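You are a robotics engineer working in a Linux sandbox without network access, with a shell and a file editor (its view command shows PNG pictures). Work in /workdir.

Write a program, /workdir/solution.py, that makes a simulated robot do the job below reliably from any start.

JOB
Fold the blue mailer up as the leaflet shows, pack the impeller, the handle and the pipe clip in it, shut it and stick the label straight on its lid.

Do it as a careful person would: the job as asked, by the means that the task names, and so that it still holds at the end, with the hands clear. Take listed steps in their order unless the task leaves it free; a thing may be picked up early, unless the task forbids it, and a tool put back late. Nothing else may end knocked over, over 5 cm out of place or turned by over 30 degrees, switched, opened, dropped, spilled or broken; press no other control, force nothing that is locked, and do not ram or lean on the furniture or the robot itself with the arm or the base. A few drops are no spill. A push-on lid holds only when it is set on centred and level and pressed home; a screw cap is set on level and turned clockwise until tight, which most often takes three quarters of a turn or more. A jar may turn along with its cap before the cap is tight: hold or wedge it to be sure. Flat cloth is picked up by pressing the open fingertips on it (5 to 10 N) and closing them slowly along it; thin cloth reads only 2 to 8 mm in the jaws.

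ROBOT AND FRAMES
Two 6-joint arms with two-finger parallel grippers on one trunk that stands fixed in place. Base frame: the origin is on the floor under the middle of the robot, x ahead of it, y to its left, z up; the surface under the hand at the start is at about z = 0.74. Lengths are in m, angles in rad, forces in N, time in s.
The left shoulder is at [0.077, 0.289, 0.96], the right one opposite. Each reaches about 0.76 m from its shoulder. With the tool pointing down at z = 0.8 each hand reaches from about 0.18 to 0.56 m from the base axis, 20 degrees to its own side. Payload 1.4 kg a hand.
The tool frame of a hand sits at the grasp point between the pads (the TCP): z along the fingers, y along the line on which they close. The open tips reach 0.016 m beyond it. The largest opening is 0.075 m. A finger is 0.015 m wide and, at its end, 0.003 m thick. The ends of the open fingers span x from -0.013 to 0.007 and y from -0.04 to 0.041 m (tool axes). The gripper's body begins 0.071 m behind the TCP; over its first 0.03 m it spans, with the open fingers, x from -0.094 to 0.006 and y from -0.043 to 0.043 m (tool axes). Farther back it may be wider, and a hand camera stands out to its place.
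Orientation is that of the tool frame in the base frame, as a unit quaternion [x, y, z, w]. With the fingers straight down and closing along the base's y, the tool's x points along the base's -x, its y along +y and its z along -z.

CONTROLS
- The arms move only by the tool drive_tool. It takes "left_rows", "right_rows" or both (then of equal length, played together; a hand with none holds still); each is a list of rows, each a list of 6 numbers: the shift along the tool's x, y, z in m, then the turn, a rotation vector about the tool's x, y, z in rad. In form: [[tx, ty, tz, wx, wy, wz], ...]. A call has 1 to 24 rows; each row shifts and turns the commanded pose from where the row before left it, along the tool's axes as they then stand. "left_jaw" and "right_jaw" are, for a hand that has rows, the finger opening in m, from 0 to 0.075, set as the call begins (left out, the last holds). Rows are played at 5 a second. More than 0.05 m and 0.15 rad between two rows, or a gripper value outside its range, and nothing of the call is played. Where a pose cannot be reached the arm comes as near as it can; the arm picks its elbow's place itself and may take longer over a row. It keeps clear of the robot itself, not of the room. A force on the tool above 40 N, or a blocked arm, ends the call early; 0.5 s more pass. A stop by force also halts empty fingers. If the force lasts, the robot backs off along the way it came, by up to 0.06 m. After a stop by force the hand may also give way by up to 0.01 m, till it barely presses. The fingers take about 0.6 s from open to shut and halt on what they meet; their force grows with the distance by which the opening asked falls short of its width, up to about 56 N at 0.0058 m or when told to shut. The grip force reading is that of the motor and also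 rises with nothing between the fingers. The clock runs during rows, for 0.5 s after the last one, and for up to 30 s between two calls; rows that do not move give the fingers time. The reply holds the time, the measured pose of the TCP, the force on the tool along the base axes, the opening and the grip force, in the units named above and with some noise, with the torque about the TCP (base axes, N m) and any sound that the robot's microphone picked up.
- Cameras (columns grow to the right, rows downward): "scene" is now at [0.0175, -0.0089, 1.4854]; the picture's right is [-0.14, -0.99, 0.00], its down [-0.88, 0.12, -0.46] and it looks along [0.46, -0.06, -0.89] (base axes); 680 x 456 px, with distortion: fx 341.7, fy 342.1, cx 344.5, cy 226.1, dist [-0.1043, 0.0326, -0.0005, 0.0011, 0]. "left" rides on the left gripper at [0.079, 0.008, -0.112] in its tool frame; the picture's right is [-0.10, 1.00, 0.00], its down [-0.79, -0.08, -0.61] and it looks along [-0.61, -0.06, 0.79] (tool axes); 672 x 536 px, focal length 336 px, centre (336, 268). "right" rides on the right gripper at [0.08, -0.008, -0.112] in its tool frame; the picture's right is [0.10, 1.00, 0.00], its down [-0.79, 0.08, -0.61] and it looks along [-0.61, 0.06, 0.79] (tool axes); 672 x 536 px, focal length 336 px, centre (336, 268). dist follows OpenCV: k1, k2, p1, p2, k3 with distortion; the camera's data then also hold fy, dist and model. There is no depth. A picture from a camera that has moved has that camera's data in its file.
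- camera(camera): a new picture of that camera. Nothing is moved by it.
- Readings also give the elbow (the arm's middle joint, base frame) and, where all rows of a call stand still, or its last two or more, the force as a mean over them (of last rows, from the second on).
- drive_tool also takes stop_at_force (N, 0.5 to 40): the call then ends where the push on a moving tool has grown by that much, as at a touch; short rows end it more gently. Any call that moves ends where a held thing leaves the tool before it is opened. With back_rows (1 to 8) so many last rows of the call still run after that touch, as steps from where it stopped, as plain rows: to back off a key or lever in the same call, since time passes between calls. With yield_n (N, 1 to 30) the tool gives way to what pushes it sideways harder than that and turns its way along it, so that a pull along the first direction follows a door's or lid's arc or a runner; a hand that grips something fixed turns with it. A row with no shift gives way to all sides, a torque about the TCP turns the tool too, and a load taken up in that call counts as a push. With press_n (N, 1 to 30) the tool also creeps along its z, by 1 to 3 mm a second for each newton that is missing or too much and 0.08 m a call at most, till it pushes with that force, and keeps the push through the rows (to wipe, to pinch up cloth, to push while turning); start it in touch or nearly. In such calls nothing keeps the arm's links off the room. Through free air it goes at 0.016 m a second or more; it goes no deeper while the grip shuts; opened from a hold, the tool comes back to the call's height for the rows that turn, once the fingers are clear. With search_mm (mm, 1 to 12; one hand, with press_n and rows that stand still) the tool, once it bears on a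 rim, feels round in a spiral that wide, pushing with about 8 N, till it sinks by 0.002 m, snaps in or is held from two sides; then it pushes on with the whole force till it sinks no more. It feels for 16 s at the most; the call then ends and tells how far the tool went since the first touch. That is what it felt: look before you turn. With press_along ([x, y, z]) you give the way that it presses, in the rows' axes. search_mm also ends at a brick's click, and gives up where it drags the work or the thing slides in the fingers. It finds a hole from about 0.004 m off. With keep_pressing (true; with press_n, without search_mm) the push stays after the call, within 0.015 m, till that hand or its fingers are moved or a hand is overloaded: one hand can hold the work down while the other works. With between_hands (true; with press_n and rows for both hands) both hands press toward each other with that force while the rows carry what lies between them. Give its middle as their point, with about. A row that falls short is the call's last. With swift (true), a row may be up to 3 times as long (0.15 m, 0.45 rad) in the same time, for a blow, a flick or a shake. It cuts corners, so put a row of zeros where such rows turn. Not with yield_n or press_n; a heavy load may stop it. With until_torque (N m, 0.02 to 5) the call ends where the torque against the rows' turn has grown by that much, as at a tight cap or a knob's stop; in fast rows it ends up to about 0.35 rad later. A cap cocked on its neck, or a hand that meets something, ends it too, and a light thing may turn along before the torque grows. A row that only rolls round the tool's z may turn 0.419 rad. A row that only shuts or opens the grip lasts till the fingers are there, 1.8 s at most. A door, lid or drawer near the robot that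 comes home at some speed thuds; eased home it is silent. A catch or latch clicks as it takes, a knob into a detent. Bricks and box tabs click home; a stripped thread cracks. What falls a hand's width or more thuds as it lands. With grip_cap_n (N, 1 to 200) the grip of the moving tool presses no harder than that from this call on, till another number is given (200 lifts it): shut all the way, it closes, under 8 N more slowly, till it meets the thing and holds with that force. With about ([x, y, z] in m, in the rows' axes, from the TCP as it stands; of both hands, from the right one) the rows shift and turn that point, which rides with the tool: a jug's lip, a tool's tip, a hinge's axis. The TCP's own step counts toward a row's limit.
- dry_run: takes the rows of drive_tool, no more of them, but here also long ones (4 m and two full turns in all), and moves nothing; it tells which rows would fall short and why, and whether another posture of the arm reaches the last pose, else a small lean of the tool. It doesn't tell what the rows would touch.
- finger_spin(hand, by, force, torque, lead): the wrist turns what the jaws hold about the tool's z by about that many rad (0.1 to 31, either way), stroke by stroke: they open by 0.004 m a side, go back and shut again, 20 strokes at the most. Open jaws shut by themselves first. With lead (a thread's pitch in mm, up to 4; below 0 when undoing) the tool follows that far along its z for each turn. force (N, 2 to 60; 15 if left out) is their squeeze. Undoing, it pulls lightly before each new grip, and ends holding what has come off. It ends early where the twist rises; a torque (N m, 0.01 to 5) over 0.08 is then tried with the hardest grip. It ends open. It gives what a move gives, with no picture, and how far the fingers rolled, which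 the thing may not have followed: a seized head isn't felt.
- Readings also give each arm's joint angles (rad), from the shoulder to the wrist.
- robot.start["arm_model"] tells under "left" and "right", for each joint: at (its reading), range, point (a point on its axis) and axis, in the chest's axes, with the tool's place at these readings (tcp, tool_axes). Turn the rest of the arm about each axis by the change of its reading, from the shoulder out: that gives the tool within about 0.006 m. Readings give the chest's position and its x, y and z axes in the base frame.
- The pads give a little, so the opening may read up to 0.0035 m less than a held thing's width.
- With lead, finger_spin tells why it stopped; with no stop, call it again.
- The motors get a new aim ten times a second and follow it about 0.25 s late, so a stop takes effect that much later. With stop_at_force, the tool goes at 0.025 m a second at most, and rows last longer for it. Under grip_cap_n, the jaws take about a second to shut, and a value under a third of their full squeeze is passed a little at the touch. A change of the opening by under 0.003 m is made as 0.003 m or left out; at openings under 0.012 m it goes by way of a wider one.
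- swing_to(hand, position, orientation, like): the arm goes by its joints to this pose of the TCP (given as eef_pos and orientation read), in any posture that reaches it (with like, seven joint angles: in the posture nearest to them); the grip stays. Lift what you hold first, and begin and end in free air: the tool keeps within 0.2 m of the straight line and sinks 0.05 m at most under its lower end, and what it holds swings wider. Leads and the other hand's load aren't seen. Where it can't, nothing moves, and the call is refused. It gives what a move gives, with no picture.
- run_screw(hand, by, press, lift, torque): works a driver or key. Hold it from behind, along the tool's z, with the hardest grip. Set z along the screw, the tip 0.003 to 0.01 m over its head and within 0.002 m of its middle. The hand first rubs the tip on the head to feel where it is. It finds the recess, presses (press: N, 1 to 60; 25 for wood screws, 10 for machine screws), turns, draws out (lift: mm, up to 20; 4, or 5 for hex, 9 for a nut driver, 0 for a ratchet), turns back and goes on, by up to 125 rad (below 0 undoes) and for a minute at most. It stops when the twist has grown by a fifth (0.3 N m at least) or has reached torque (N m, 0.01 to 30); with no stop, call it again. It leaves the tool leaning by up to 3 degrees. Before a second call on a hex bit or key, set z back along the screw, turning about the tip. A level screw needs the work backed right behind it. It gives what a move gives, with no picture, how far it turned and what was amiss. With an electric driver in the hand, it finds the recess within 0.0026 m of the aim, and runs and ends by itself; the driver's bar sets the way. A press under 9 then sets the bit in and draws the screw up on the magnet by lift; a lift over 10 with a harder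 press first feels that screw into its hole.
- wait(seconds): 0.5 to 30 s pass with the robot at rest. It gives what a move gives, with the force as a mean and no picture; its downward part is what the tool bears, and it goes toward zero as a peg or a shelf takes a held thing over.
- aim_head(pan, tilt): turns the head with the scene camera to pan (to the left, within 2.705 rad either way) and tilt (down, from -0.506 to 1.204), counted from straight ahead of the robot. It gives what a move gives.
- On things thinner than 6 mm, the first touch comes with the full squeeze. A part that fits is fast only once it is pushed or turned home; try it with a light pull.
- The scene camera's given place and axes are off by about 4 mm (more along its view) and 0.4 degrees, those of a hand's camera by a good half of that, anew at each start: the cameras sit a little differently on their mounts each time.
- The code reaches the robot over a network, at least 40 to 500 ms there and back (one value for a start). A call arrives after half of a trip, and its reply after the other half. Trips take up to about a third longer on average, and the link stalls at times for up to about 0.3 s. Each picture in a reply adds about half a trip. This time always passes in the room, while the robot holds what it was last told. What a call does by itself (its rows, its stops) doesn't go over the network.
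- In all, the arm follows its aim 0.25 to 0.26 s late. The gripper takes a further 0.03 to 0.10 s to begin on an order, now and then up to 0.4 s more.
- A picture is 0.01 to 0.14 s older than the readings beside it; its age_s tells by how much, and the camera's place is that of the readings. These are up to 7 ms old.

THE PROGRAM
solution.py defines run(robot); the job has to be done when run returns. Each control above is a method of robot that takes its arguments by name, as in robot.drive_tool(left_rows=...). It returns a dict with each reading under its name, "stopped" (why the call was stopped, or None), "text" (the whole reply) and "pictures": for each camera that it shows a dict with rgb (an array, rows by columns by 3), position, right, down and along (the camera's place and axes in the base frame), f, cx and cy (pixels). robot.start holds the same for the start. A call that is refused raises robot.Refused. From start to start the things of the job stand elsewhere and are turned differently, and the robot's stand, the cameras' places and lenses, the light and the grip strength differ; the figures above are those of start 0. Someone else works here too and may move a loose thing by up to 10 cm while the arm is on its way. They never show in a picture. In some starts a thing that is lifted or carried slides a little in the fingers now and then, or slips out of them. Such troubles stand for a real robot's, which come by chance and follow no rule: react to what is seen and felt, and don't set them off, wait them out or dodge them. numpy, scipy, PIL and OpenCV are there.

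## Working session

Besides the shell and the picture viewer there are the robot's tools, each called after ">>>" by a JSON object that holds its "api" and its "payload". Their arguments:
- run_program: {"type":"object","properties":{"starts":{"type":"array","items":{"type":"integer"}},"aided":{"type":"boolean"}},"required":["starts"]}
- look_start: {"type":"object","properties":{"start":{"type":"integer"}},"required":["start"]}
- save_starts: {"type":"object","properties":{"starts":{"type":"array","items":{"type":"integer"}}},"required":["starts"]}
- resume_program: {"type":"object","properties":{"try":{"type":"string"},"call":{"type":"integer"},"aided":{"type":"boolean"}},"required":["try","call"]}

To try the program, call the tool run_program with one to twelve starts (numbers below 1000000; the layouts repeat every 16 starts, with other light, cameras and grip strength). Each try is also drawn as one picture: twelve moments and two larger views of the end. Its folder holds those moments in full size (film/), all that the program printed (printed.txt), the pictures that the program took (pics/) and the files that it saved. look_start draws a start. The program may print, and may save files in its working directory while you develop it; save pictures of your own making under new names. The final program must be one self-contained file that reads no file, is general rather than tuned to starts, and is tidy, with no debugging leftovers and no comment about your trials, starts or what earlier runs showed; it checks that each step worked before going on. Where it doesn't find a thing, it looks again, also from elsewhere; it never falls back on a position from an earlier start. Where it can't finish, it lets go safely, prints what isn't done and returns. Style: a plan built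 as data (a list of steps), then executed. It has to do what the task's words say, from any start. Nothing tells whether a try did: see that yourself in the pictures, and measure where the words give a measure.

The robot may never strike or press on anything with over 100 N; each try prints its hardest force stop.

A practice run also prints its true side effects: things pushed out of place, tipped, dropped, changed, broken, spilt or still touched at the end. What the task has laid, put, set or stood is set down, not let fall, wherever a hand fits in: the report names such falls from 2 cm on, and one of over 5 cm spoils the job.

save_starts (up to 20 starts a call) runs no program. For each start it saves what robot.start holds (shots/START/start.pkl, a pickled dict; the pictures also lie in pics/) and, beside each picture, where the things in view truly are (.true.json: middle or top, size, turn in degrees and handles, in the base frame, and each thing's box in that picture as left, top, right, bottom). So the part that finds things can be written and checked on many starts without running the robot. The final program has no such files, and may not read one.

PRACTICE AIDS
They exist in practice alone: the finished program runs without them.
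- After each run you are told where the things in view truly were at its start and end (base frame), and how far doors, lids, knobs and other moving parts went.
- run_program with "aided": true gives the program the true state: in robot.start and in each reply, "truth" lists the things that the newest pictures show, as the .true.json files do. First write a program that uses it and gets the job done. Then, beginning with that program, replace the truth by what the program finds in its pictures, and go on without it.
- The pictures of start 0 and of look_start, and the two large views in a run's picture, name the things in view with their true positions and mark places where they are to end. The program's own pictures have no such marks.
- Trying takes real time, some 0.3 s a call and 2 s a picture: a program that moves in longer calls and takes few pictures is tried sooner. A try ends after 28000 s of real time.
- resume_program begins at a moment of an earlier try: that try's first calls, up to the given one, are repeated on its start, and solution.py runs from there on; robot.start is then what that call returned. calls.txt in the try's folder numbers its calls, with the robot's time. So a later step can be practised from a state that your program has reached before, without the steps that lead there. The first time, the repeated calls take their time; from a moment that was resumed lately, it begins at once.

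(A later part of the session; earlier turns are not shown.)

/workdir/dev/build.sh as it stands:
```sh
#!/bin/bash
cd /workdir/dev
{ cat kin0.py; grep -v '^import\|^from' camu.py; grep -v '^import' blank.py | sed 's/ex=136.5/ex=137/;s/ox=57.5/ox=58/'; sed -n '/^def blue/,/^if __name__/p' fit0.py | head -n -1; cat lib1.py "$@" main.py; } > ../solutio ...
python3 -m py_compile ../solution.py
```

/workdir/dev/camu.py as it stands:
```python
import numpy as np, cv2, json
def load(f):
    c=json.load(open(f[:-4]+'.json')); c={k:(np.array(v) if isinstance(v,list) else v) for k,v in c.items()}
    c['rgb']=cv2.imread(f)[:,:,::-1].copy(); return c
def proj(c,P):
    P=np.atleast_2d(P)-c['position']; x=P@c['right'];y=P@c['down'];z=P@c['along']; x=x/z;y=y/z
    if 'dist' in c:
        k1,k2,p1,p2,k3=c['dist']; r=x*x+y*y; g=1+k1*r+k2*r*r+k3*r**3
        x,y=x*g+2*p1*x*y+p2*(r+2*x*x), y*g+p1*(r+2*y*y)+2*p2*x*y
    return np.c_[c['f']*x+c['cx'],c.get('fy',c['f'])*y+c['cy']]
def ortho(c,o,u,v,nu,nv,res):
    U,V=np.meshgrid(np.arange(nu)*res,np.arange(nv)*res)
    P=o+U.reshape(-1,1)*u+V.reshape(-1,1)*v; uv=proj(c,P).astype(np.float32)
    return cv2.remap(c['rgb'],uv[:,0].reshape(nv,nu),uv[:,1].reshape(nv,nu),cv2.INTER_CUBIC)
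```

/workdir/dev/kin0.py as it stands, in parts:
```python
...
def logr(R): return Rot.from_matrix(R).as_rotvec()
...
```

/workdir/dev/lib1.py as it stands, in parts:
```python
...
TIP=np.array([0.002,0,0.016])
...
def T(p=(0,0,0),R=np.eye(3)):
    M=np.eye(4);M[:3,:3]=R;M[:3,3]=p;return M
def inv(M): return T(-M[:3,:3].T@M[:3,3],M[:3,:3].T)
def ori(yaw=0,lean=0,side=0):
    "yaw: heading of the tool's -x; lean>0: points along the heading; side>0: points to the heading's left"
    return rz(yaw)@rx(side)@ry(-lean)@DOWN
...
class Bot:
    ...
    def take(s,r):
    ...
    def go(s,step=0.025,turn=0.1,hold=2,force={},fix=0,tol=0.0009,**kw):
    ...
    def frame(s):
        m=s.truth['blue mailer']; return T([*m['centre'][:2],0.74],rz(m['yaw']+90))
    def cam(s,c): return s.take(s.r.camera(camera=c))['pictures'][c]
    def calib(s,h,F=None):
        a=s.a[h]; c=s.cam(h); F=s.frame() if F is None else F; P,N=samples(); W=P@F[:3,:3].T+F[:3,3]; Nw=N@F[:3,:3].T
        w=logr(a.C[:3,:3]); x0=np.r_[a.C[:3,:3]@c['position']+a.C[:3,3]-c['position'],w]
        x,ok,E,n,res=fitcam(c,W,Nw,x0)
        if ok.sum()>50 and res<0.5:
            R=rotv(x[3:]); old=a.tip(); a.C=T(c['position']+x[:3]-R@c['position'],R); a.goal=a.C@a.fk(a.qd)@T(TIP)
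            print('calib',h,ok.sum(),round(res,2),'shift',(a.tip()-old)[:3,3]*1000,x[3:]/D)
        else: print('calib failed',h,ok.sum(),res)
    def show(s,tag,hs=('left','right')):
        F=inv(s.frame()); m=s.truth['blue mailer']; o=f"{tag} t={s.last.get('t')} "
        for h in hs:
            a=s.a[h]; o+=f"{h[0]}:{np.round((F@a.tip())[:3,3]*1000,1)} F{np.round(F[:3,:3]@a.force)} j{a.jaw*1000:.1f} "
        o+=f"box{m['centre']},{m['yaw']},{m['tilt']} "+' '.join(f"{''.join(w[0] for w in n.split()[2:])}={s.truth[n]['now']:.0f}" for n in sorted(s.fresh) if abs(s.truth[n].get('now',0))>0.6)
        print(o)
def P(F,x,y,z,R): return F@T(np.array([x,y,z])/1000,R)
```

View /tmp/leaf.png

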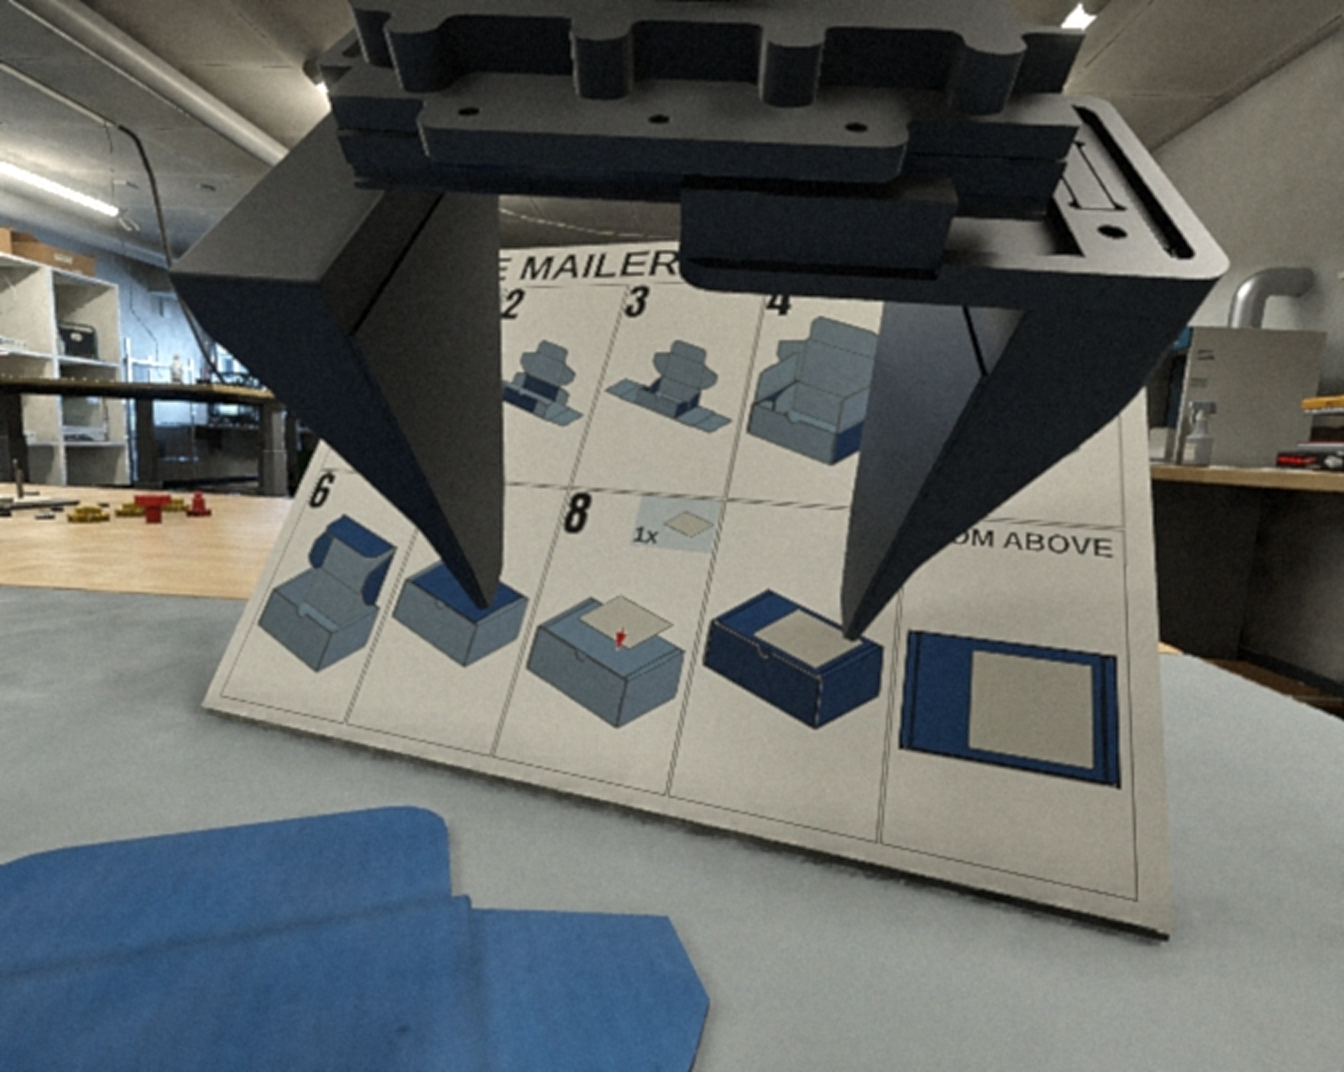

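```bash
cd /workdir/dev; cat > e10.py <<'E'
def job(b):
    F=b.frame()
    RL=ori(-80,35); X=F[:3,0];Y=F[:3,1]; Z=F[:3,2]
    b.go(left=P(F,-30,70,50,RL),right=P(F,-88,-160,60,ori(0,2,0)),left_jaw=0.05,right_jaw=0.0,fix=1)
    b.calib('left')
    b.go(left=P(F,-30,70,10,RL),fix=1); b.go(left=P(F,-30,70,3,RL),step=0.002)
    b.go(left=P(F,-30,70,2,RL),force={'left':[0,0,-15]}); b.show('l press',['left'])
    F=b.frame()
    b.calib('right')
    def pose(y,z,s=0): return P(F,-85,y,z,ori(0,2,s))
    y0=-144
    b.go(right=pose(y0,15),fix=3); b.calib('right'); b.go(right=pose(y0,8),fix=3); b.show('r near',['right'])
    b.go(right=pose(y0,-1),step=0.002,force={'right':-Z*2}); b.show('r down',['right'])
    b.go(right=pose(y0+4,-1),force={'right':Y*5-Z*2}); b.show(f'r push',['right'])
    def arc(a,r=52): return pose(-85-3-r*np.cos(a*D),r*np.sin(a*D)-1)
    for a in range(10,61,10):
        b.go(right=arc(a),step=0.003,force={'right':5*(Y*np.cos(a*D)-Z*np.sin(a*D))}); b.show(f'r arc{a}',['right'])
    b.cam('right')
    b.go(right=arc(60,70),step=0.006); b.show('rel',['right']); b.take(b.r.wait(seconds=5)); b.show('wait',[])
    b.cam('right')
E
./build.sh e10.py
```

```text
(no output)
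```

>>> {"api": "run_program", "payload": {"starts": [0], "aided": true}}

```text
start 0: the program ran to its end; ended at 50 s after 27 calls; force stops 0; side effects: wp mailer is still touched; wp mailer front is still touched; picture: runs/015_start0/film.png
truly, at the start (base frame, m): blue mailer middle [0.395, -0.12, 0.741], turned -68.0 degrees; impeller middle [0.401, 0.254, 0.748], turned -122.0 degrees; blue mailer inside top [0.399, -0.118, 0.743], turned -68.0 degrees; handle middle [0.273, 0.15, 0.748], turned -152.0 degrees; pipe clip middle [0.431, 0.106, 0.748], turned 1.0 degrees; label middle [0.517, -0.489, 0.815], turned -67.0 degrees; blue mailer left inner wall middle [0.321, 0.062, 0.741], turned to 0.0 degrees (shut 90.0, open 0.0); blue mailer right front ear middle [0.354, -0.256, 0.741], turned to -0.0 degrees (shut 90.0, open 0.0); blue mailer front wall middle [0.312, -0.154, 0.741], turned to 0.0 degrees (shut 90.0, open 0.0); blue mailer left wall top middle [0.335, 0.028, 0.741], turned to 0.0 degrees (shut 90.0, open 0.0); blue mailer right outer wall middle [0.441, -0.233, 0.741], turned to -0.0 degrees (shut 90.0, open 0.0); blue mailer left outer wall middle [0.349, -0.006, 0.741], turned to -0.0 degrees (shut 90.0, open 0.0); blue mailer right wall top middle [0.455, -0.268, 0.741], turned to 0.0 degrees (shut 90.0, open 0.0); blue mailer left back ear middle [0.436, 0.016, 0.741], turned to 0.0 degrees (shut 90.0, open 0.0); blue mailer right inner wall middle [0.469, -0.302, 0.741], turned to 0.0 degrees (shut 90.0, open 0.0); blue mailer left front ear middle [0.271, -0.052, 0.741], turned to -0.0 degrees (shut 90.0, open 0.0)
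truly, at the end (base frame, m): blue mailer middle [0.396, -0.121, 0.741], turned -68.0 degrees; blue mailer inside top [0.4, -0.119, 0.743], turned -68.0 degrees; handle middle [0.273, 0.15, 0.748], turned -152.0 degrees; pipe clip middle [0.431, 0.106, 0.748], turned 1.0 degrees; label middle [0.517, -0.489, 0.815], turned -67.0 degrees; blue mailer left outer wall middle [0.349, -0.007, 0.741], turned to 0.0 degrees (shut 90.0, open 0.0); blue mailer right front ear middle [0.354, -0.254, 0.753], turned to 26.6 degrees (shut 90.0, open 0.0); blue mailer left front ear middle [0.272, -0.053, 0.741], turned to 0.0 degrees (shut 90.0, open 0.0); blue mailer left wall top middle [0.335, 0.027, 0.742], turned to -0.0 degrees (shut 90.0, open 0.0); blue mailer front wall middle [0.312, -0.155, 0.741], turned to 0.0 degrees (shut 90.0, open 0.0); blue mailer right outer wall middle [0.442, -0.234, 0.742], turned to -0.0 degrees (shut 90.0, open 0.0); blue mailer right wall top middle [0.457, -0.269, 0.742], turned to -0.0 degrees (shut 90.0, open 0.0); blue mailer left inner wall middle [0.321, 0.061, 0.742], turned to -0.0 degrees (shut 90.0, open 0.0); blue mailer left back ear middle [0.437, 0.015, 0.742], turned to 0.0 degrees (shut 90.0, open 0.0); blue mailer right inner wall middle [0.47, -0.303, 0.742], turned to 0.0 degrees (shut 90.0, open 0.0); blue mailer back wall middle [0.48, -0.086, 0.742], turned to -0.0 degrees (shut 90.0, open 0.0)
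truly, parts that move: blue mailer left inner wall turns from 90 (shut) to 0 (open) degrees: 0 at the start, 0 to 0 on the way, -0 at the end; blue mailer right front ear turns from 90 (shut) to 0 (open) degrees: -0 at the start, -0 to 55.8 on the way, 26.6 at the end; blue mailer front wall turns from 90 (shut) to 0 (open) degrees: 0 at the start, 0 to 0 on the way, 0 at the end; blue mailer left wall top turns from 90 (shut) to 0 (open) degrees: 0 at the start, 0 to 0 on the way, -0 at the end; blue mailer right outer wall turns from 90 (shut) to 0 (open) degrees: -0 at the start, -0 to -0 on the way, -0 at the end; blue mailer left outer wall turns from 90 (shut) to 0 (open) degrees: -0 at the start, -0 to -0 on the way, 0 at the end; blue mailer right wall top turns from 90 (shut) to 0 (open) degrees: 0 at the start, 0 to 0 on the way, -0 at the end; blue mailer left back ear turns from 90 (shut) to 0 (open) degrees: 0 at the start, 0 to 0 on the way, 0 at the end
calib left 205 0.17 shift [ 4.3324  6.704  -5.1752] [ 0.6658  1.0183 -0.7088]
l press t=13.1 l:[-30.8  75.    2.7] F[-1.  2. 20.] j50.0 box[0.396, -0.121, 0.741],-68.0,0 
calib right 168 0.14 shift [ 1.5361  1.0521 -1.3442] [-1.7545  0.4367 -1.9936]
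calib right 155 0.2 shift [ 0.4198 -0.0776  0.2678] [-1.6538  0.4308 -2.1317]
r near t=23.4 r:[ -85.3 -144.4    7.7] F[ 0. -0.  2.] j0.0 box[0.396, -0.121, 0.741],-68.0,0 
r down t=25.8 r:[ -86.4 -144.3   -2.8] F[-0. -1.  4.] j0.0 box[0.396, -0.121, 0.741],-68.0,0 
r push t=27.3 r:[ -85.9 -137.    -2. ] F[ 3. -6. -0.] j0.0 box[0.396, -0.121, 0.741],-68.0,0 
r arc10 t=29.5 r:[ -86.2 -136.     5.8] F[ 1. -4. -3.] j0.0 box[0.396, -0.121, 0.741],-68.0,0 rfe=8
r arc20 t=31.6 r:[ -86.2 -134.5   12.8] F[ 1. -5. -4.] j0.0 box[0.396, -0.121, 0.741],-68.0,0 rfe=16
r arc30 t=33.8 r:[ -85.5 -131.3   20.6] F[-0. -5. -1.] j0.0 box[0.396, -0.121, 0.741],-68.0,0 rfe=25
r arc40 t=36.0 r:[ -85.3 -126.7   28.7] F[ 2. -5. -2.] j0.0 box[0.396, -0.121, 0.741],-68.0,0 rfe=36
r arc50 t=38.3 r:[ -84.9 -120.6   35.3] F[ 3. -4.  0.] j0.0 box[0.396, -0.121, 0.741],-68.0,0 rfe=46
r arc60 t=40.4 r:[ -85.  -114.2   40.4] F[ 3. -4.  1.] j0.0 box[0.396, -0.121, 0.741],-68.0,0 rfe=56
rel t=43.1 r:[ -85.7 -122.1   57.8] F[ 0.  0. -2.] j0.0 box[0.396, -0.121, 0.741],-68.0,0 rfe=27
wait t=49.0 box[0.396, -0.121, 0.741],-68.0,0 rfe=27
```

```bash
cd /workdir/dev; cat > e11.py <<'E'
def job(b):
    F=b.frame()
    RL=ori(-80,35); X=F[:3,0];Y=F[:3,1]; Z=F[:3,2]
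    b.go(left=P(F,0,75,50,RL),right=P(F,-88,-160,60,ori(0,2,0)),left_jaw=0.05,right_jaw=0.0,fix=1)
    b.calib('left')
    b.go(left=P(F,0,75,10,RL),fix=1); b.go(left=P(F,0,75,3,RL),step=0.002)
    b.go(left=P(F,0,75,2,RL),force={'left':[0,0,-15]}); b.show('l press',['left'])
    F=b.frame()
    b.calib('right')
    def pose(y,z,s=0): return P(F,-85,y,z,ori(0,2,s))
    y0=-144
    b.go(right=pose(y0,15),fix=3); b.calib('right'); b.go(right=pose(y0,8),fix=3)
    b.go(right=pose(y0,-1),step=0.002,force={'right':-Z*2})
    b.go(right=pose(y0+4,-1),force={'right':Y*5-Z*2})
    def arc(a,r=52): return pose(-85-3-r*np.cos(a*D),r*np.sin(a*D)-1)
    for a in range(15,46,15):
        b.go(right=arc(a),step=0.003,force={'right':5*(Y*np.cos(a*D)-Z*np.sin(a*D))}); b.show(f'r arc{a}',['right'])
    b.go(right=pose(-150,45),step=0.006); b.show('rel',['right']); b.go(right=pose(-150,5,30),fix=2); b.show('rel',['right'])
    def beh(a,r=38): return pose(-85-r*np.cos(a*D)-6*np.sin(a*D),max(4,r*np.sin(a*D)-6*np.cos(a*D)),30)
    for A in(70,90,110,130,150,170):
        b.go(right=[beh(a) for a in range(10,A+1,10)],step=0.008); b.show(f'r arc{A}',['right'])
        if A==130: b.take(b.r.wait(seconds=10))
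        b.go(right=[beh(a) for a in range(A,9,-20)],step=0.015); b.show(f'r back',[])
        if A in(90,170):
            for k in range(2): b.take(b.r.wait(seconds=20)); b.show('wait',[])
    b.cam('right')
E
./build.sh e11.py
```

```text
(no output)
```

>>> {"api": "run_program", "payload": {"starts": [0], "aided": true}}

```text
start 0: the program ran to its end; ended at 175 s after 41 calls; force stops 0; side effects: wp mailer is still touched; picture: runs/016_start0/film.png
truly, at the start (base frame, m): blue mailer middle [0.395, -0.12, 0.741], turned -68.0 degrees; impeller middle [0.401, 0.254, 0.748], turned -122.0 degrees; blue mailer inside top [0.399, -0.118, 0.743], turned -68.0 degrees; handle middle [0.273, 0.15, 0.748], turned -152.0 degrees; pipe clip middle [0.431, 0.106, 0.748], turned 1.0 degrees; label middle [0.517, -0.489, 0.815], turned -67.0 degrees; blue mailer left inner wall middle [0.321, 0.062, 0.741], turned to 0.0 degrees (shut 90.0, open 0.0); blue mailer right front ear middle [0.354, -0.256, 0.741], turned to -0.0 degrees (shut 90.0, open 0.0); blue mailer front wall middle [0.312, -0.154, 0.741], turned to 0.0 degrees (shut 90.0, open 0.0); blue mailer left wall top middle [0.335, 0.028, 0.741], turned to 0.0 degrees (shut 90.0, open 0.0); blue mailer right outer wall middle [0.441, -0.233, 0.741], turned to -0.0 degrees (shut 90.0, open 0.0); blue mailer left outer wall middle [0.349, -0.006, 0.741], turned to -0.0 degrees (shut 90.0, open 0.0); blue mailer right wall top middle [0.455, -0.268, 0.741], turned to 0.0 degrees (shut 90.0, open 0.0); blue mailer left back ear middle [0.436, 0.016, 0.741], turned to 0.0 degrees (shut 90.0, open 0.0); blue mailer right inner wall middle [0.469, -0.302, 0.741], turned to 0.0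 degrees (shut 90.0, open 0.0); blue mailer left front ear middle [0.271, -0.052, 0.741], turned to -0.0 degrees (shut 90.0, open 0.0)
truly, at the end (base frame, m): blue mailer middle [0.396, -0.121, 0.741], turned -68.0 degrees; impeller middle [0.401, 0.254, 0.748], turned -122.0 degrees; blue mailer inside top [0.399, -0.119, 0.743], turned -68.0 degrees; handle middle [0.273, 0.15, 0.748], turned -152.0 degrees; pipe clip middle [0.431, 0.106, 0.748], turned 1.0 degrees; label middle [0.517, -0.489, 0.815], turned -67.0 degrees; blue mailer left outer wall middle [0.349, -0.008, 0.741], turned to 0.0 degrees (shut 90.0, open 0.0); blue mailer right front ear middle [0.347, -0.236, 0.767], turned to 83.5 degrees (shut 90.0, open 0.0); blue mailer left wall top middle [0.334, 0.027, 0.742], turned to -0.0 degrees (shut 90.0, open 0.0); blue mailer right outer wall middle [0.442, -0.234, 0.742], turned to -0.0 degrees (shut 90.0, open 0.0); blue mailer left front ear middle [0.271, -0.053, 0.741], turned to 0.0 degrees (shut 90.0, open 0.0); blue mailer right wall top middle [0.457, -0.269, 0.742], turned to -0.0 degrees (shut 90.0, open 0.0); blue mailer left back ear middle [0.436, 0.015, 0.741], turned to 0.0 degrees (shut 90.0, open 0.0); blue mailer right inner wall middle [0.471, -0.303, 0.742], turned to 0.0 degrees (shut 90.0, open 0.0); blue mailer left inner wall middle [0.32, 0.061, 0.742], turned to -0.0 degrees (shut 90.0, open 0.0); blue mailer front wall middle [0.312, -0.155, 0.741], turned to 0.0 degrees (shut 90.0, open 0.0)
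truly, parts that move: blue mailer left inner wall turns from 90 (shut) to 0 (open) degrees: 0 at the start, 0 to 0 on the way, -0 at the end; blue mailer right front ear turns from 90 (shut) to 0 (open) degrees: -0 at the start, -0 to 154.7 on the way, 83.5 at the end; blue mailer front wall turns from 90 (shut) to 0 (open) degrees: 0 at the start, 0 to 0.1 on the way, 0 at the end; blue mailer left wall top turns from 90 (shut) to 0 (open) degrees: 0 at the start, 0 to 0 on the way, -0 at the end; blue mailer right outer wall turns from 90 (shut) to 0 (open) degrees: -0 at the start, -0 to -0 on the way, -0 at the end; blue mailer left outer wall turns from 90 (shut) to 0 (open) degrees: -0 at the start, -0 to -0 on the way, 0 at the end; blue mailer right wall top turns from 90 (shut) to 0 (open) degrees: 0 at the start, 0 to 0 on the way, -0 at the end; blue mailer left back ear turns from 90 (shut) to 0 (open) degrees: 0 at the start, 0 to 0 on the way, 0 at the end
calib left 198 0.13 shift [ 4.7675  6.5238 -4.4228] [ 0.6215  1.0178 -0.6349]
l press t=11.8 l:[-2.2 77.3  2.6] F[ 1.  2. 20.] j49.7 box[0.395, -0.12, 0.741],-68.0,0 
calib right 162 0.16 shift [ 1.2191  1.7354 -1.8051] [-1.7194  0.52   -1.8825]
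calib right 148 0.26 shift [-0.1152 -0.2791 -0.1135] [-1.5471  0.6165 -2.0557]
r arc15 t=29.7 r:[ -85.4 -134.6   10.6] F[ 0. -6. -2.] j0.0 box[0.395, -0.12, 0.741],-68.0,0 rfe=14
r arc30 t=32.1 r:[ -85.1 -130.2   22. ] F[-0. -5. -1.] j0.0 box[0.395, -0.12, 0.741],-68.0,0 rfe=28
r arc45 t=34.5 r:[ -88.8 -110.8   30.5] F[ 3. -2. -1.] j0.0 box[0.395, -0.12, 0.741],-68.0,0 rfe=9
rel t=36.9 r:[ -83.9 -146.3   43.4] F[-3.  3. -0.] j0.0 box[0.395, -0.12, 0.741],-68.0,0 rfe=9
rel t=40.8 r:[ -84.2 -149.8    5.1] F[ 2. -1. -2.] j0.0 box[0.395, -0.12, 0.741],-68.0,0 rfe=9
r arc70 t=44.1 r:[ -83.2 -118.3   34. ] F[ 3. -6. -0.] j0.0 box[0.395, -0.12, 0.741],-68.0,0 rfe=50
r back t=46.3 box[0.395, -0.12, 0.741],-68.0,0 rfe=20
r arc90 t=49.5 r:[-83.2 -98.   37.6] F[ 2. -5. -2.] j0.0 box[0.395, -0.12, 0.741],-68.0,0 rfe=73
r back t=51.8 box[0.395, -0.12, 0.741],-68.0,0 rfe=36
wait t=72.7 box[0.395, -0.12, 0.741],-68.0,0 rfe=36
wait t=93.6 box[0.396, -0.121, 0.741],-68.0,0 rfe=36
r arc110 t=97.2 r:[-83.1 -82.6  37.3] F[ 3. -4. -1.] j0.0 box[0.396, -0.121, 0.741],-68.0,0 rfe=94
r back t=99.7 box[0.396, -0.121, 0.741],-68.0,0 rfe=48
r arc130 t=103.6 r:[-84.3 -70.2  32.6] F[ 3. -3. -1.] j0.0 box[0.396, -0.121, 0.741],-68.0,0 rfe=113
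r back t=117.3 box[0.396, -0.121, 0.741],-68.0,0 rfe=67
r arc150 t=121.7 r:[-86.2 -57.7  24.6] F[-0. -2.  3.] j0.0 box[0.396, -0.121, 0.741],-68.0,0 rfe=135
r back t=124.7 box[0.396, -0.121, 0.741],-68.0,0 rfe=74
r arc170 t=129.5 r:[-86.1 -50.   14.7] F[-1. -1.  3.] j0.0 box[0.396, -0.121, 0.741],-68.0,0 rfe=155
r back t=132.6 box[0.396, -0.121, 0.741],-68.0,0 rfe=84
wait t=153.5 box[0.396, -0.121, 0.741],-68.0,0 rfe=84
wait t=174.5 box[0.396, -0.121, 0.741],-68.0,0 rfe=84
```

```bash
cd /workdir/dev
cat > lay.py <<'E'
import json,numpy as np,cv2,pickle
from camu import *
ims=[]
for s in range(16):
    c=pickle.load(open(f'../shots/{s}/start.pkl','rb'))['pictures']['scene']
    c={k:(np.array(v) if isinstance(v,list) else v) for k,v in c.items()}
    im=ortho(c,np.array([0.85,0.65,0.74]),np.array([0,-1.,0]),np.array([-1.,0,0]),433,250,0.003)[:,:,::-1].copy()
    for x in(0.2,0.4,0.6): cv2.line(im,(0,int((0.85-x)/0.003)),(8,int((0.85-x)/0.003)),(0,0,255),1)
    for y in(-0.3,0,0.3): cv2.drawMarker(im,(int((0.65-y)/0.003),int((0.85-0.36)/0.003)),(0,0,255),0,8)
    cv2.putText(im,str(s),(3,14),0,0.5,(0,255,255),1); ims.append(im)
cv2.imwrite('/tmp/lay.png',np.vstack([np.hstack(ims[k:k+4]) for k in range(0,16,4)]))
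E
python3 lay.py; python3 - <<'E'
import json,glob
for s in range(16):
    t={}
    for f in glob.glob(f'/workdir/shots/{s}/pics/*.true.json'):
        j=json.load(open(f)); j=j if isinstance(j,list) else j.get('things',j)
        for x in j: t[x['name']]=x
    print(s,*[f"{n[:5]}({t[n]['centre'][0]:.2f},{t[n]['centre'][1]:.2f},{t[n]['yaw']:.0f})" for n in('blue mailer','impeller','handle','pipe clip','label') if n in t], [n for n in t if not n.startswith(('blue','imp','handle','pipe','label'))])
E
```

```text
0 blue (0.40,-0.12,-68) impel(0.40,0.25,-122) handl(0.27,0.15,-152) pipe (0.43,0.11,1) label(0.52,-0.49,-67) []
1 blue (0.30,-0.02,-112) impel(0.26,0.28,-168) handl(0.36,0.25,154) pipe (0.55,0.15,-111) label(0.52,-0.32,-99) []
2 blue (0.49,-0.01,-152) impel(0.39,0.21,159) handl(0.27,0.10,155) pipe (0.47,0.34,-101) label(0.27,-0.37,-97) []
3 blue (0.40,-0.18,-97) impel(0.33,0.13,138) handl(0.58,0.09,37) pipe (0.46,0.24,154) label(0.59,-0.53,-54) []
4 blue (0.39,-0.10,-117) impel(0.37,0.14,-23) handl(0.47,0.18,29) pipe (0.33,0.23,53) label(0.34,-0.39,-93) []
5 blue (0.33,-0.08,-104) impel(0.51,0.09,26) handl(0.43,0.29,113) pipe (0.51,0.29,140) label(0.46,-0.37,-58) []
6 blue (0.30,-0.04,-103) impel(0.48,0.08,-128) handl(0.44,0.29,140) pipe (0.55,0.17,65) label(0.38,-0.41,-125) []
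7 blue (0.32,-0.02,-147) impel(0.21,0.32,-173) handl(0.40,0.29,112) pipe (0.52,0.25,114) label(0.47,-0.36,-67) []
8 blue (0.39,-0.21,-65) impel(0.29,0.11,57) handl(0.47,0.09,-36) pipe (0.34,0.24,-4) label(0.33,-0.52,-65) []
9 blue (0.33,0.04,-94) impel(0.33,0.41,144) handl(0.43,0.30,166) pipe (0.33,0.33,-89) label(0.40,-0.24,-110) []
10 blue (0.33,-0.15,-114) impel(0.28,0.18,34) handl(0.40,0.21,20) pipe (0.44,0.11,-170) label(0.48,-0.46,-53) []
11 blue (0.26,0.04,-98) impel(0.34,0.36,-130) handl(0.53,0.30,97) pipe (0.42,0.43,170) label(0.23,-0.30,-119) []
12 blue (0.27,0.05,-117) impel(0.47,0.27,91) handl(0.22,0.28,-165) pipe (0.33,0.33,-176) label(0.42,-0.37,-98) []
13 blue (0.44,-0.10,-61) impel(0.33,0.30,6) handl(0.38,0.19,14) pipe (0.59,0.17,-139) label(0.54,-0.41,-83) []
14 blue (0.25,-0.04,-88) impel(0.46,0.25,74) handl(0.56,0.30,-159) pipe (0.36,0.23,-2) label(0.43,-0.38,-82) []
15 blue (0.58,-0.05,98) impel(0.43,0.32,42) handl(0.54,0.28,-20) pipe (0.35,0.23,-85) label(0.39,-0.29,-82) []
```

View /tmp/lay.png

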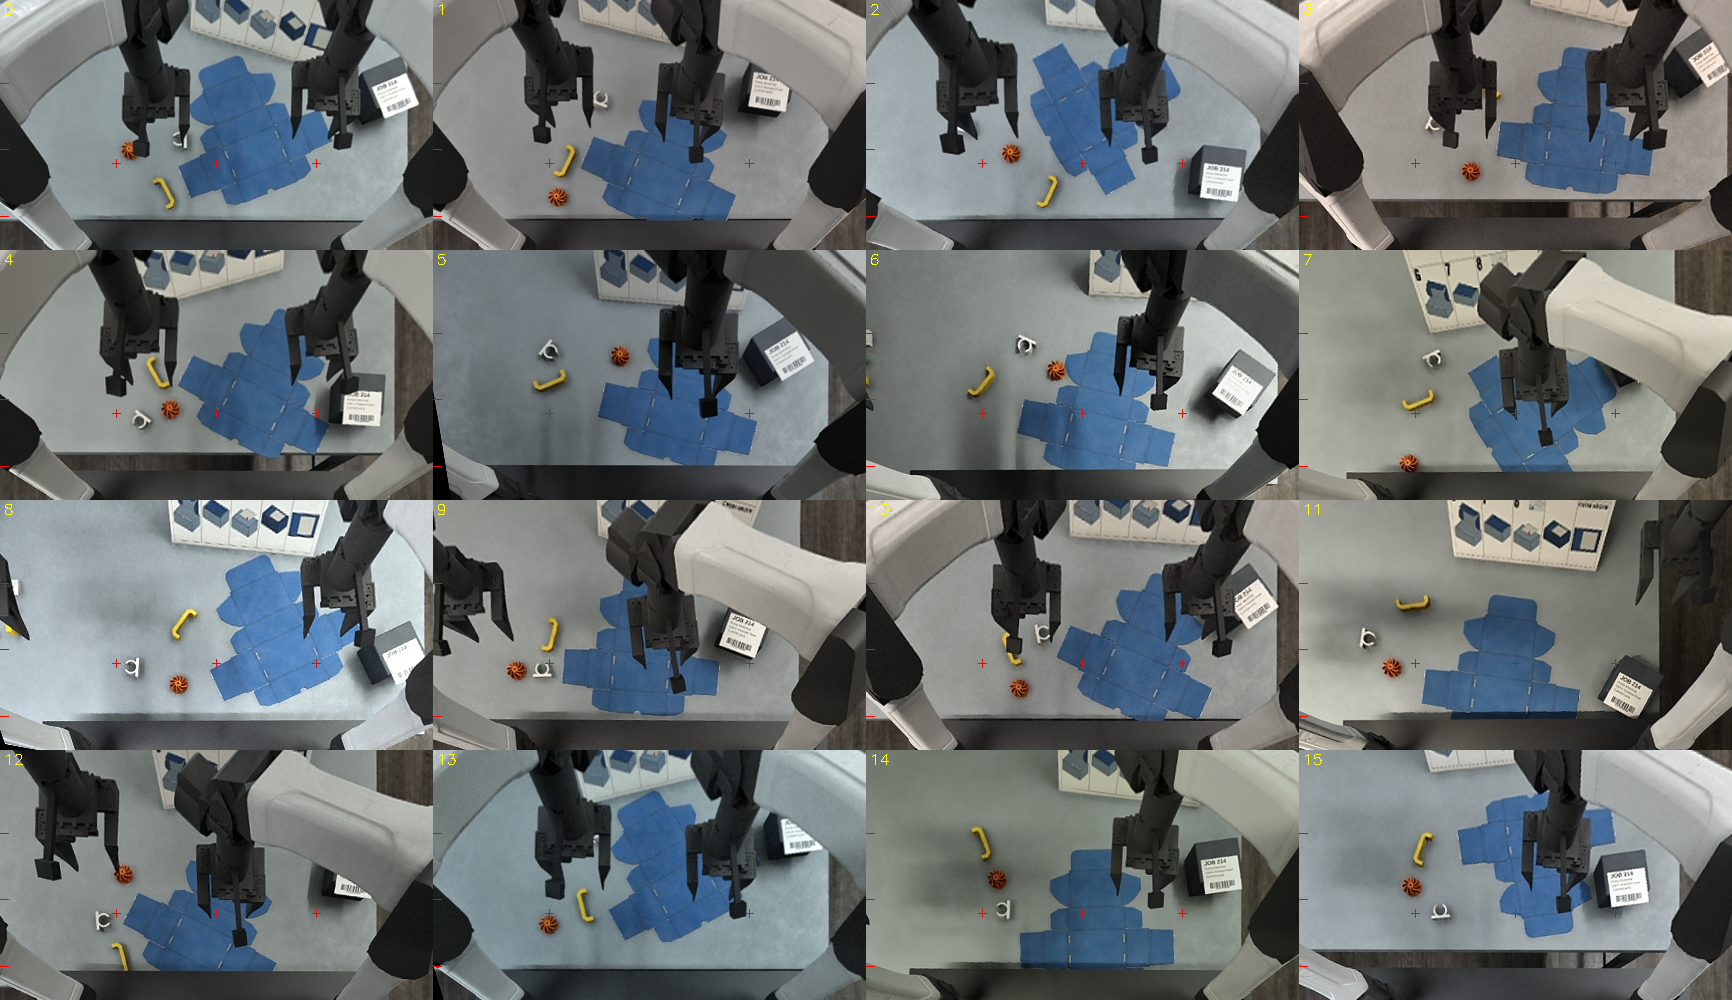

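```bash
cd /workdir; ls runs/016_start0/film; python3 -c "
import cv2
im=cv2.imread('runs/016_start0/film.png');print(im.shape)
import glob
for f in sorted(glob.glob('runs/016_start0/film/*'))[:2]: print(f,cv2.imread(f).shape)
import pickle
s=pickle.load(open('shots/0/start.pkl','rb'));print(s.keys());print(s['arm_model']['left'])
"; head -c 1500 runs/016_start0/calls.txt
```

```text
00_0s.png
01_12s.png
02_17s.png
03_30s.png
04_37s.png
05_49s.png
06_73s.png
07_100s.png
08_115s.png
09_129s.png
10_154s.png
11_175s.png
(1000, 1280, 3)
runs/016_start0/film/00_0s.png (400, 640, 3)
runs/016_start0/film/01_12s.png (400, 640, 3)
dict_keys(['stopped', 'text', 't', 'left_eef_pos', 'left_orientation', 'left_force', 'left_ft_torque', 'left_gripper_width', 'left_grasp_force', 'left_joint angles', 'left_elbow', 'right_eef_pos', 'right_orientation', 'right_force', 'right_ft_torque', 'right_gripper_width', 'right_grasp_force', 'right_joint angles', 'right_elbow', 'chest position', 'chest axes', 'head pan, tilt', 'pictures', 'arm_model'])
{'at': [0.57369, 0.33598, 0.0, 1.53345, 1.26868, 1.57708, 0.56653], 'range': [[-2.58309, 3.01942], [-1.53589, 2.05949], [0.0, 0.0], [0.03491, 3.05433], [-1.53589, 1.53589], [0.03491, 3.10669], [-2.05949, 2.05949]], 'point': [[0.06, 0.3, -0.0409], [0.0768, 0.2891, 0.0], [0.0768, 0.2891, 0.0], [0.1499, 0.2419, 0.2492], [0.3614, 0.1052, 0.2345], [0.3948, 0.0837, 0.1606], [0.3618, 0.1052, 0.1252]], 'axis': [[0.0, 0.0, -1.0], [0.5428, 0.8399, 0.0], [0.0, 0.0, 0.0], [0.5428, 0.8399, 0.0], [0.5428, 0.8399, 0.0], [0.8399, -0.5428, 0.0035], [-0.0063, -0.0033, 1.0]], 'slides': [False, False, False, False, False, False, False], 'tcp': [0.3187, 0.106, -0.0061], 'tool_axes': [[-1.0, 0.0071, -0.0063], [0.0071, 1.0, 0.0034], [0.0063, 0.0033, -1.0]]}
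1 3.6 s drive_tool
2 5.0 s drive_tool
3 5.5 s camera
4 7.5 s drive_tool
5 9.8 s drive_tool
6 11.8 s drive_tool
7 12.2 s camera
8 14.3 s drive_tool
9 15.7 s drive_tool
10 17.0 s drive_tool
11 17.5 s camera
12 19.3 s drive_tool
13 20.7 s drive_tool
14 22.0 s drive_tool
15 23.3 s drive_tool
16 25.8 s drive_tool
17 27.3 s drive_tool
18 29.7 s drive_tool
19 32.1 s drive_tool
20 34.5 s drive_tool
21 36.9 s drive_tool
22 39.5 s drive_tool
23 40.8 s drive_tool
24 44.1 s drive_tool
25 46.3 s drive_tool
26 49.5 s drive_tool
27 51.8 s drive_tool
28 72.7 s wait
29 93.6 s wait
30 97.2 s drive_tool
31 99.7 s drive_tool
32 103.6 s drive_tool
33 114.6 s wait
34 117.3 s drive_tool
35 121.7 s drive_tool
36 124.7 s drive_tool
37 129.5 s drive_tool
38 132.6 s drive_tool
39 153.5 s wait
40 174.5 s wait
41 174.9 s camera
```

View /workdir/runs/016_start0/film.png

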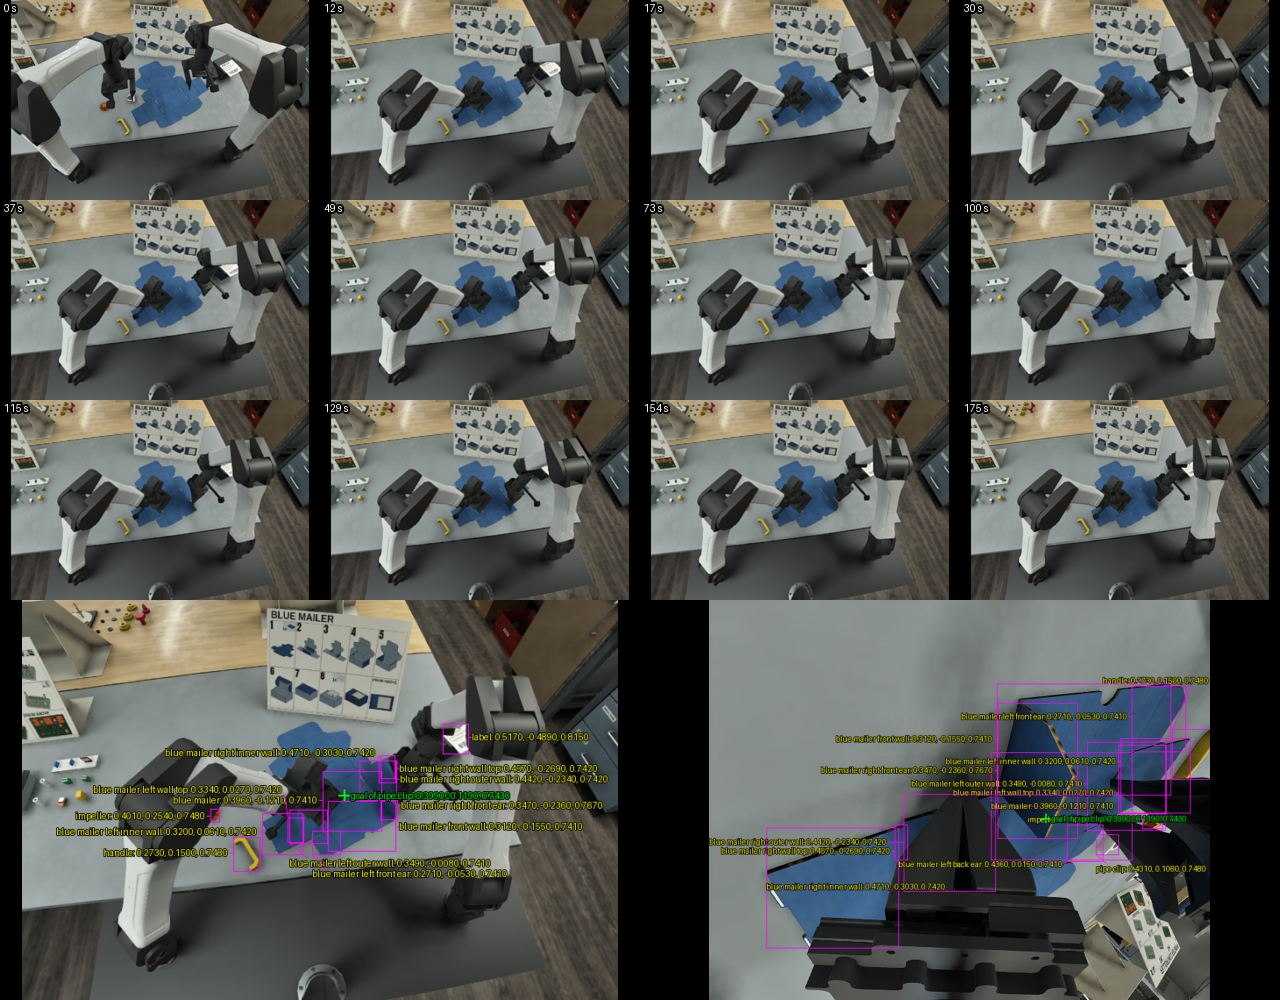

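```bash
cd /workdir/dev; cat > e12.py <<'E'
def rows_for(a,poses):
    c=a.cmd; out=[]
    for M in poses:
        M=M@T(-TIP); E=inv(c)@M; c=M; out.append([float(v) for v in (*E[:3,3],*logr(E[:3,:3]))])
    return out
def job(b):
    res=[]
    b.go(left=T((0.33,0.45,0.95),ori(0)),right=T((0.36,-0.1,0.85),ori(0)),left_jaw=0.0,right_jaw=0.0)
    for z in(0.745,0.80):
      for o in[(0,0,0),(0,20,0),(0,-15,0),(0,0,40),(90,0,0),(90,30,0),(90,0,30),(90,0,-30),(45,0,0),(45,30,0),(135,0,0),(165,0,0),(165,-30,0),(90,45,0),(0,0,70)]:
        ps=[T((0.36,-0.1,z),ori(*o))]+[T((x,-0.1,z),ori(*o)) for x in np.arange(0.32,0.099,-0.01)]
        try: t=b.r.dry_run(right_rows=rows_for(b.R,ps))['text']
        except Exception as e: t=str(e)
        res.append(('plate',z,o,t))
    for ol in[(0,0,0),(-90,0,0),(-90,35,0),(0,0,-35),(-45,30,0)]:
      b.go(left=T((0.36,0.08,0.8),ori(*ol)),right=T((0.36,-0.3,0.85),ori(0)),fix=1)
      for o in[(0,0,0),(90,0,0),(90,35,0),(0,0,35),(45,30,0),(-30,0,0)]:
        for x in(0.30,0.36,0.42):
          ps=[T((x,-0.3,0.8),ori(*o))]+[T((x,y,0.8),ori(*o)) for y in np.arange(-0.15,0.071,0.01)]
          try: t=b.r.dry_run(right_rows=rows_for(b.R,ps))['text']
          except Exception as e: t=str(e)
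          res.append(('arm',b.L.qc,ol,o,x,t))
    pickle.dump(res,open('res.pkl','wb')); print(res[0]); print(res[31])
E
./build.sh e12.py
```

```text
(no output)
```

>>> {"api": "run_program", "payload": {"starts": [14], "aided": true}}

```text
start 14: the program ran to its end; ended at 31 s after 131 calls; force stops 0; side effects: none; picture: runs/017_start14/film.png
truly, at the start (base frame, m): blue mailer middle [0.254, -0.045, 0.741], turned -88.0 degrees; impeller middle [0.457, 0.253, 0.748], turned 74.0 degrees; blue mailer inside top [0.258, -0.045, 0.743], turned -88.0 degrees; handle middle [0.56, 0.296, 0.748], turned -159.0 degrees; pipe clip middle [0.363, 0.233, 0.748], turned -2.0 degrees; label middle [0.432, -0.377, 0.815], turned -82.0 degrees; blue mailer right back ear middle [0.346, -0.153, 0.741], turned to 0.0 degrees (shut 90.0, open 0.0); blue mailer right outer wall middle [0.258, -0.168, 0.741], turned to -0.0 degrees (shut 90.0, open 0.0); blue mailer back wall middle [0.345, -0.042, 0.741], turned to -0.0 degrees (shut 90.0, open 0.0); blue mailer right wall top middle [0.259, -0.205, 0.741], turned to 0.0 degrees (shut 90.0, open 0.0); blue mailer right lid wing middle [0.436, -0.142, 0.741], turned to 0.0 degrees (shut 90.0, open 0.0); blue mailer right inner wall middle [0.26, -0.242, 0.741], turned to 0.0 degrees (shut 90.0, open 0.0); blue mailer right front ear middle [0.168, -0.158, 0.741], turned to -0.0 degrees (shut 90.0, open 0.0); blue mailer lid middle [0.433, -0.04, 0.741], turned to -0.0 degrees (shut 90.0, open 0.0); blue mailer front wall middle [0.164, -0.048, 0.741], turned to -0.0 degrees (shut 90.0, open 0.0); blue mailer left back ear middle [0.34, 0.068, 0.741], turned to 0.0 degrees (shut 90.0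, open 0.0)
truly, at the end (base frame, m): blue mailer middle [0.254, -0.045, 0.741], turned -88.0 degrees; impeller middle [0.457, 0.253, 0.748], turned 74.0 degrees; blue mailer inside top [0.258, -0.045, 0.743], turned -88.0 degrees; handle middle [0.56, 0.296, 0.748], turned -159.0 degrees; pipe clip middle [0.363, 0.233, 0.748], turned -2.0 degrees; label middle [0.432, -0.377, 0.815], turned -82.0 degrees; blue mailer left back ear middle [0.34, 0.068, 0.741], turned to 0.0 degrees (shut 90.0, open 0.0); blue mailer left lid wing middle [0.43, 0.062, 0.741], turned to 0.0 degrees (shut 90.0, open 0.0); blue mailer left outer wall middle [0.25, 0.077, 0.741], turned to -0.0 degrees (shut 90.0, open 0.0); blue mailer left wall top middle [0.249, 0.115, 0.741], turned to 0.0 degrees (shut 90.0, open 0.0); blue mailer back wall middle [0.345, -0.042, 0.741], turned to -0.0 degrees (shut 90.0, open 0.0); blue mailer left inner wall middle [0.248, 0.151, 0.741], turned to 0.0 degrees (shut 90.0, open 0.0); label feeder middle [0.469, -0.371, 0.777], turned -82.0 degrees; blue mailer lid middle [0.433, -0.04, 0.741], turned to -0.0 degrees (shut 90.0, open 0.0); blue mailer right inner wall middle [0.26, -0.242, 0.741], turned to 0.0 degrees (shut 90.0, open 0.0); blue mailer right wall top middle [0.259, -0.205, 0.741], turned to 0.0 degrees (shut 90.0, open 0.0)
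truly, parts that move: blue mailer right back ear turns from 90 (shut) to 0 (open) degrees: 0 at the start, 0 to 0 on the way, 0 at the end; blue mailer right outer wall turns from 90 (shut) to 0 (open) degrees: -0 at the start, -0 to -0 on the way, -0 at the end; blue mailer back wall turns from 90 (shut) to 0 (open) degrees: -0 at the start, -0 to -0 on the way, -0 at the end; blue mailer right wall top turns from 90 (shut) to 0 (open) degrees: 0 at the start, 0 to 0 on the way, 0 at the end; blue mailer right lid wing turns from 90 (shut) to 0 (open) degrees: 0 at the start, 0 to 0 on the way, 0 at the end; blue mailer right inner wall turns from 90 (shut) to 0 (open) degrees: 0 at the start, 0 to 0 on the way, 0 at the end; blue mailer right front ear turns from 90 (shut) to 0 (open) degrees: -0 at the start, -0 to -0 on the way, -0 at the end; blue mailer lid turns from 90 (shut) to 0 (open) degrees: -0 at the start, -0 to -0 on the way, -0 at the end
('plate', 0.745, (0, 0, 0), "right hand would fall short: row 18, 19, 20, 21, 22, 23, 24 (row 18: the arm would meet the robot's body; short by 0.01 m and 0.0 rad; no clear posture reaches the last pose from here)")
('arm', array([0.5606, 0.6465, 1.5852, 0.8826, 1.5803, 0.5791]), (0, 0, 0), (0, 0, 0), 0.36, 'right hand would fall short: row 11, 12, 13, 14, 15, 16, 17, 18, 19, 20, 21, 22, 23, 24 (row 11: the arm would meet the other arm; short by 0.008 m and 0.0 rad; no clear posture reaches the last pose from here)')
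```

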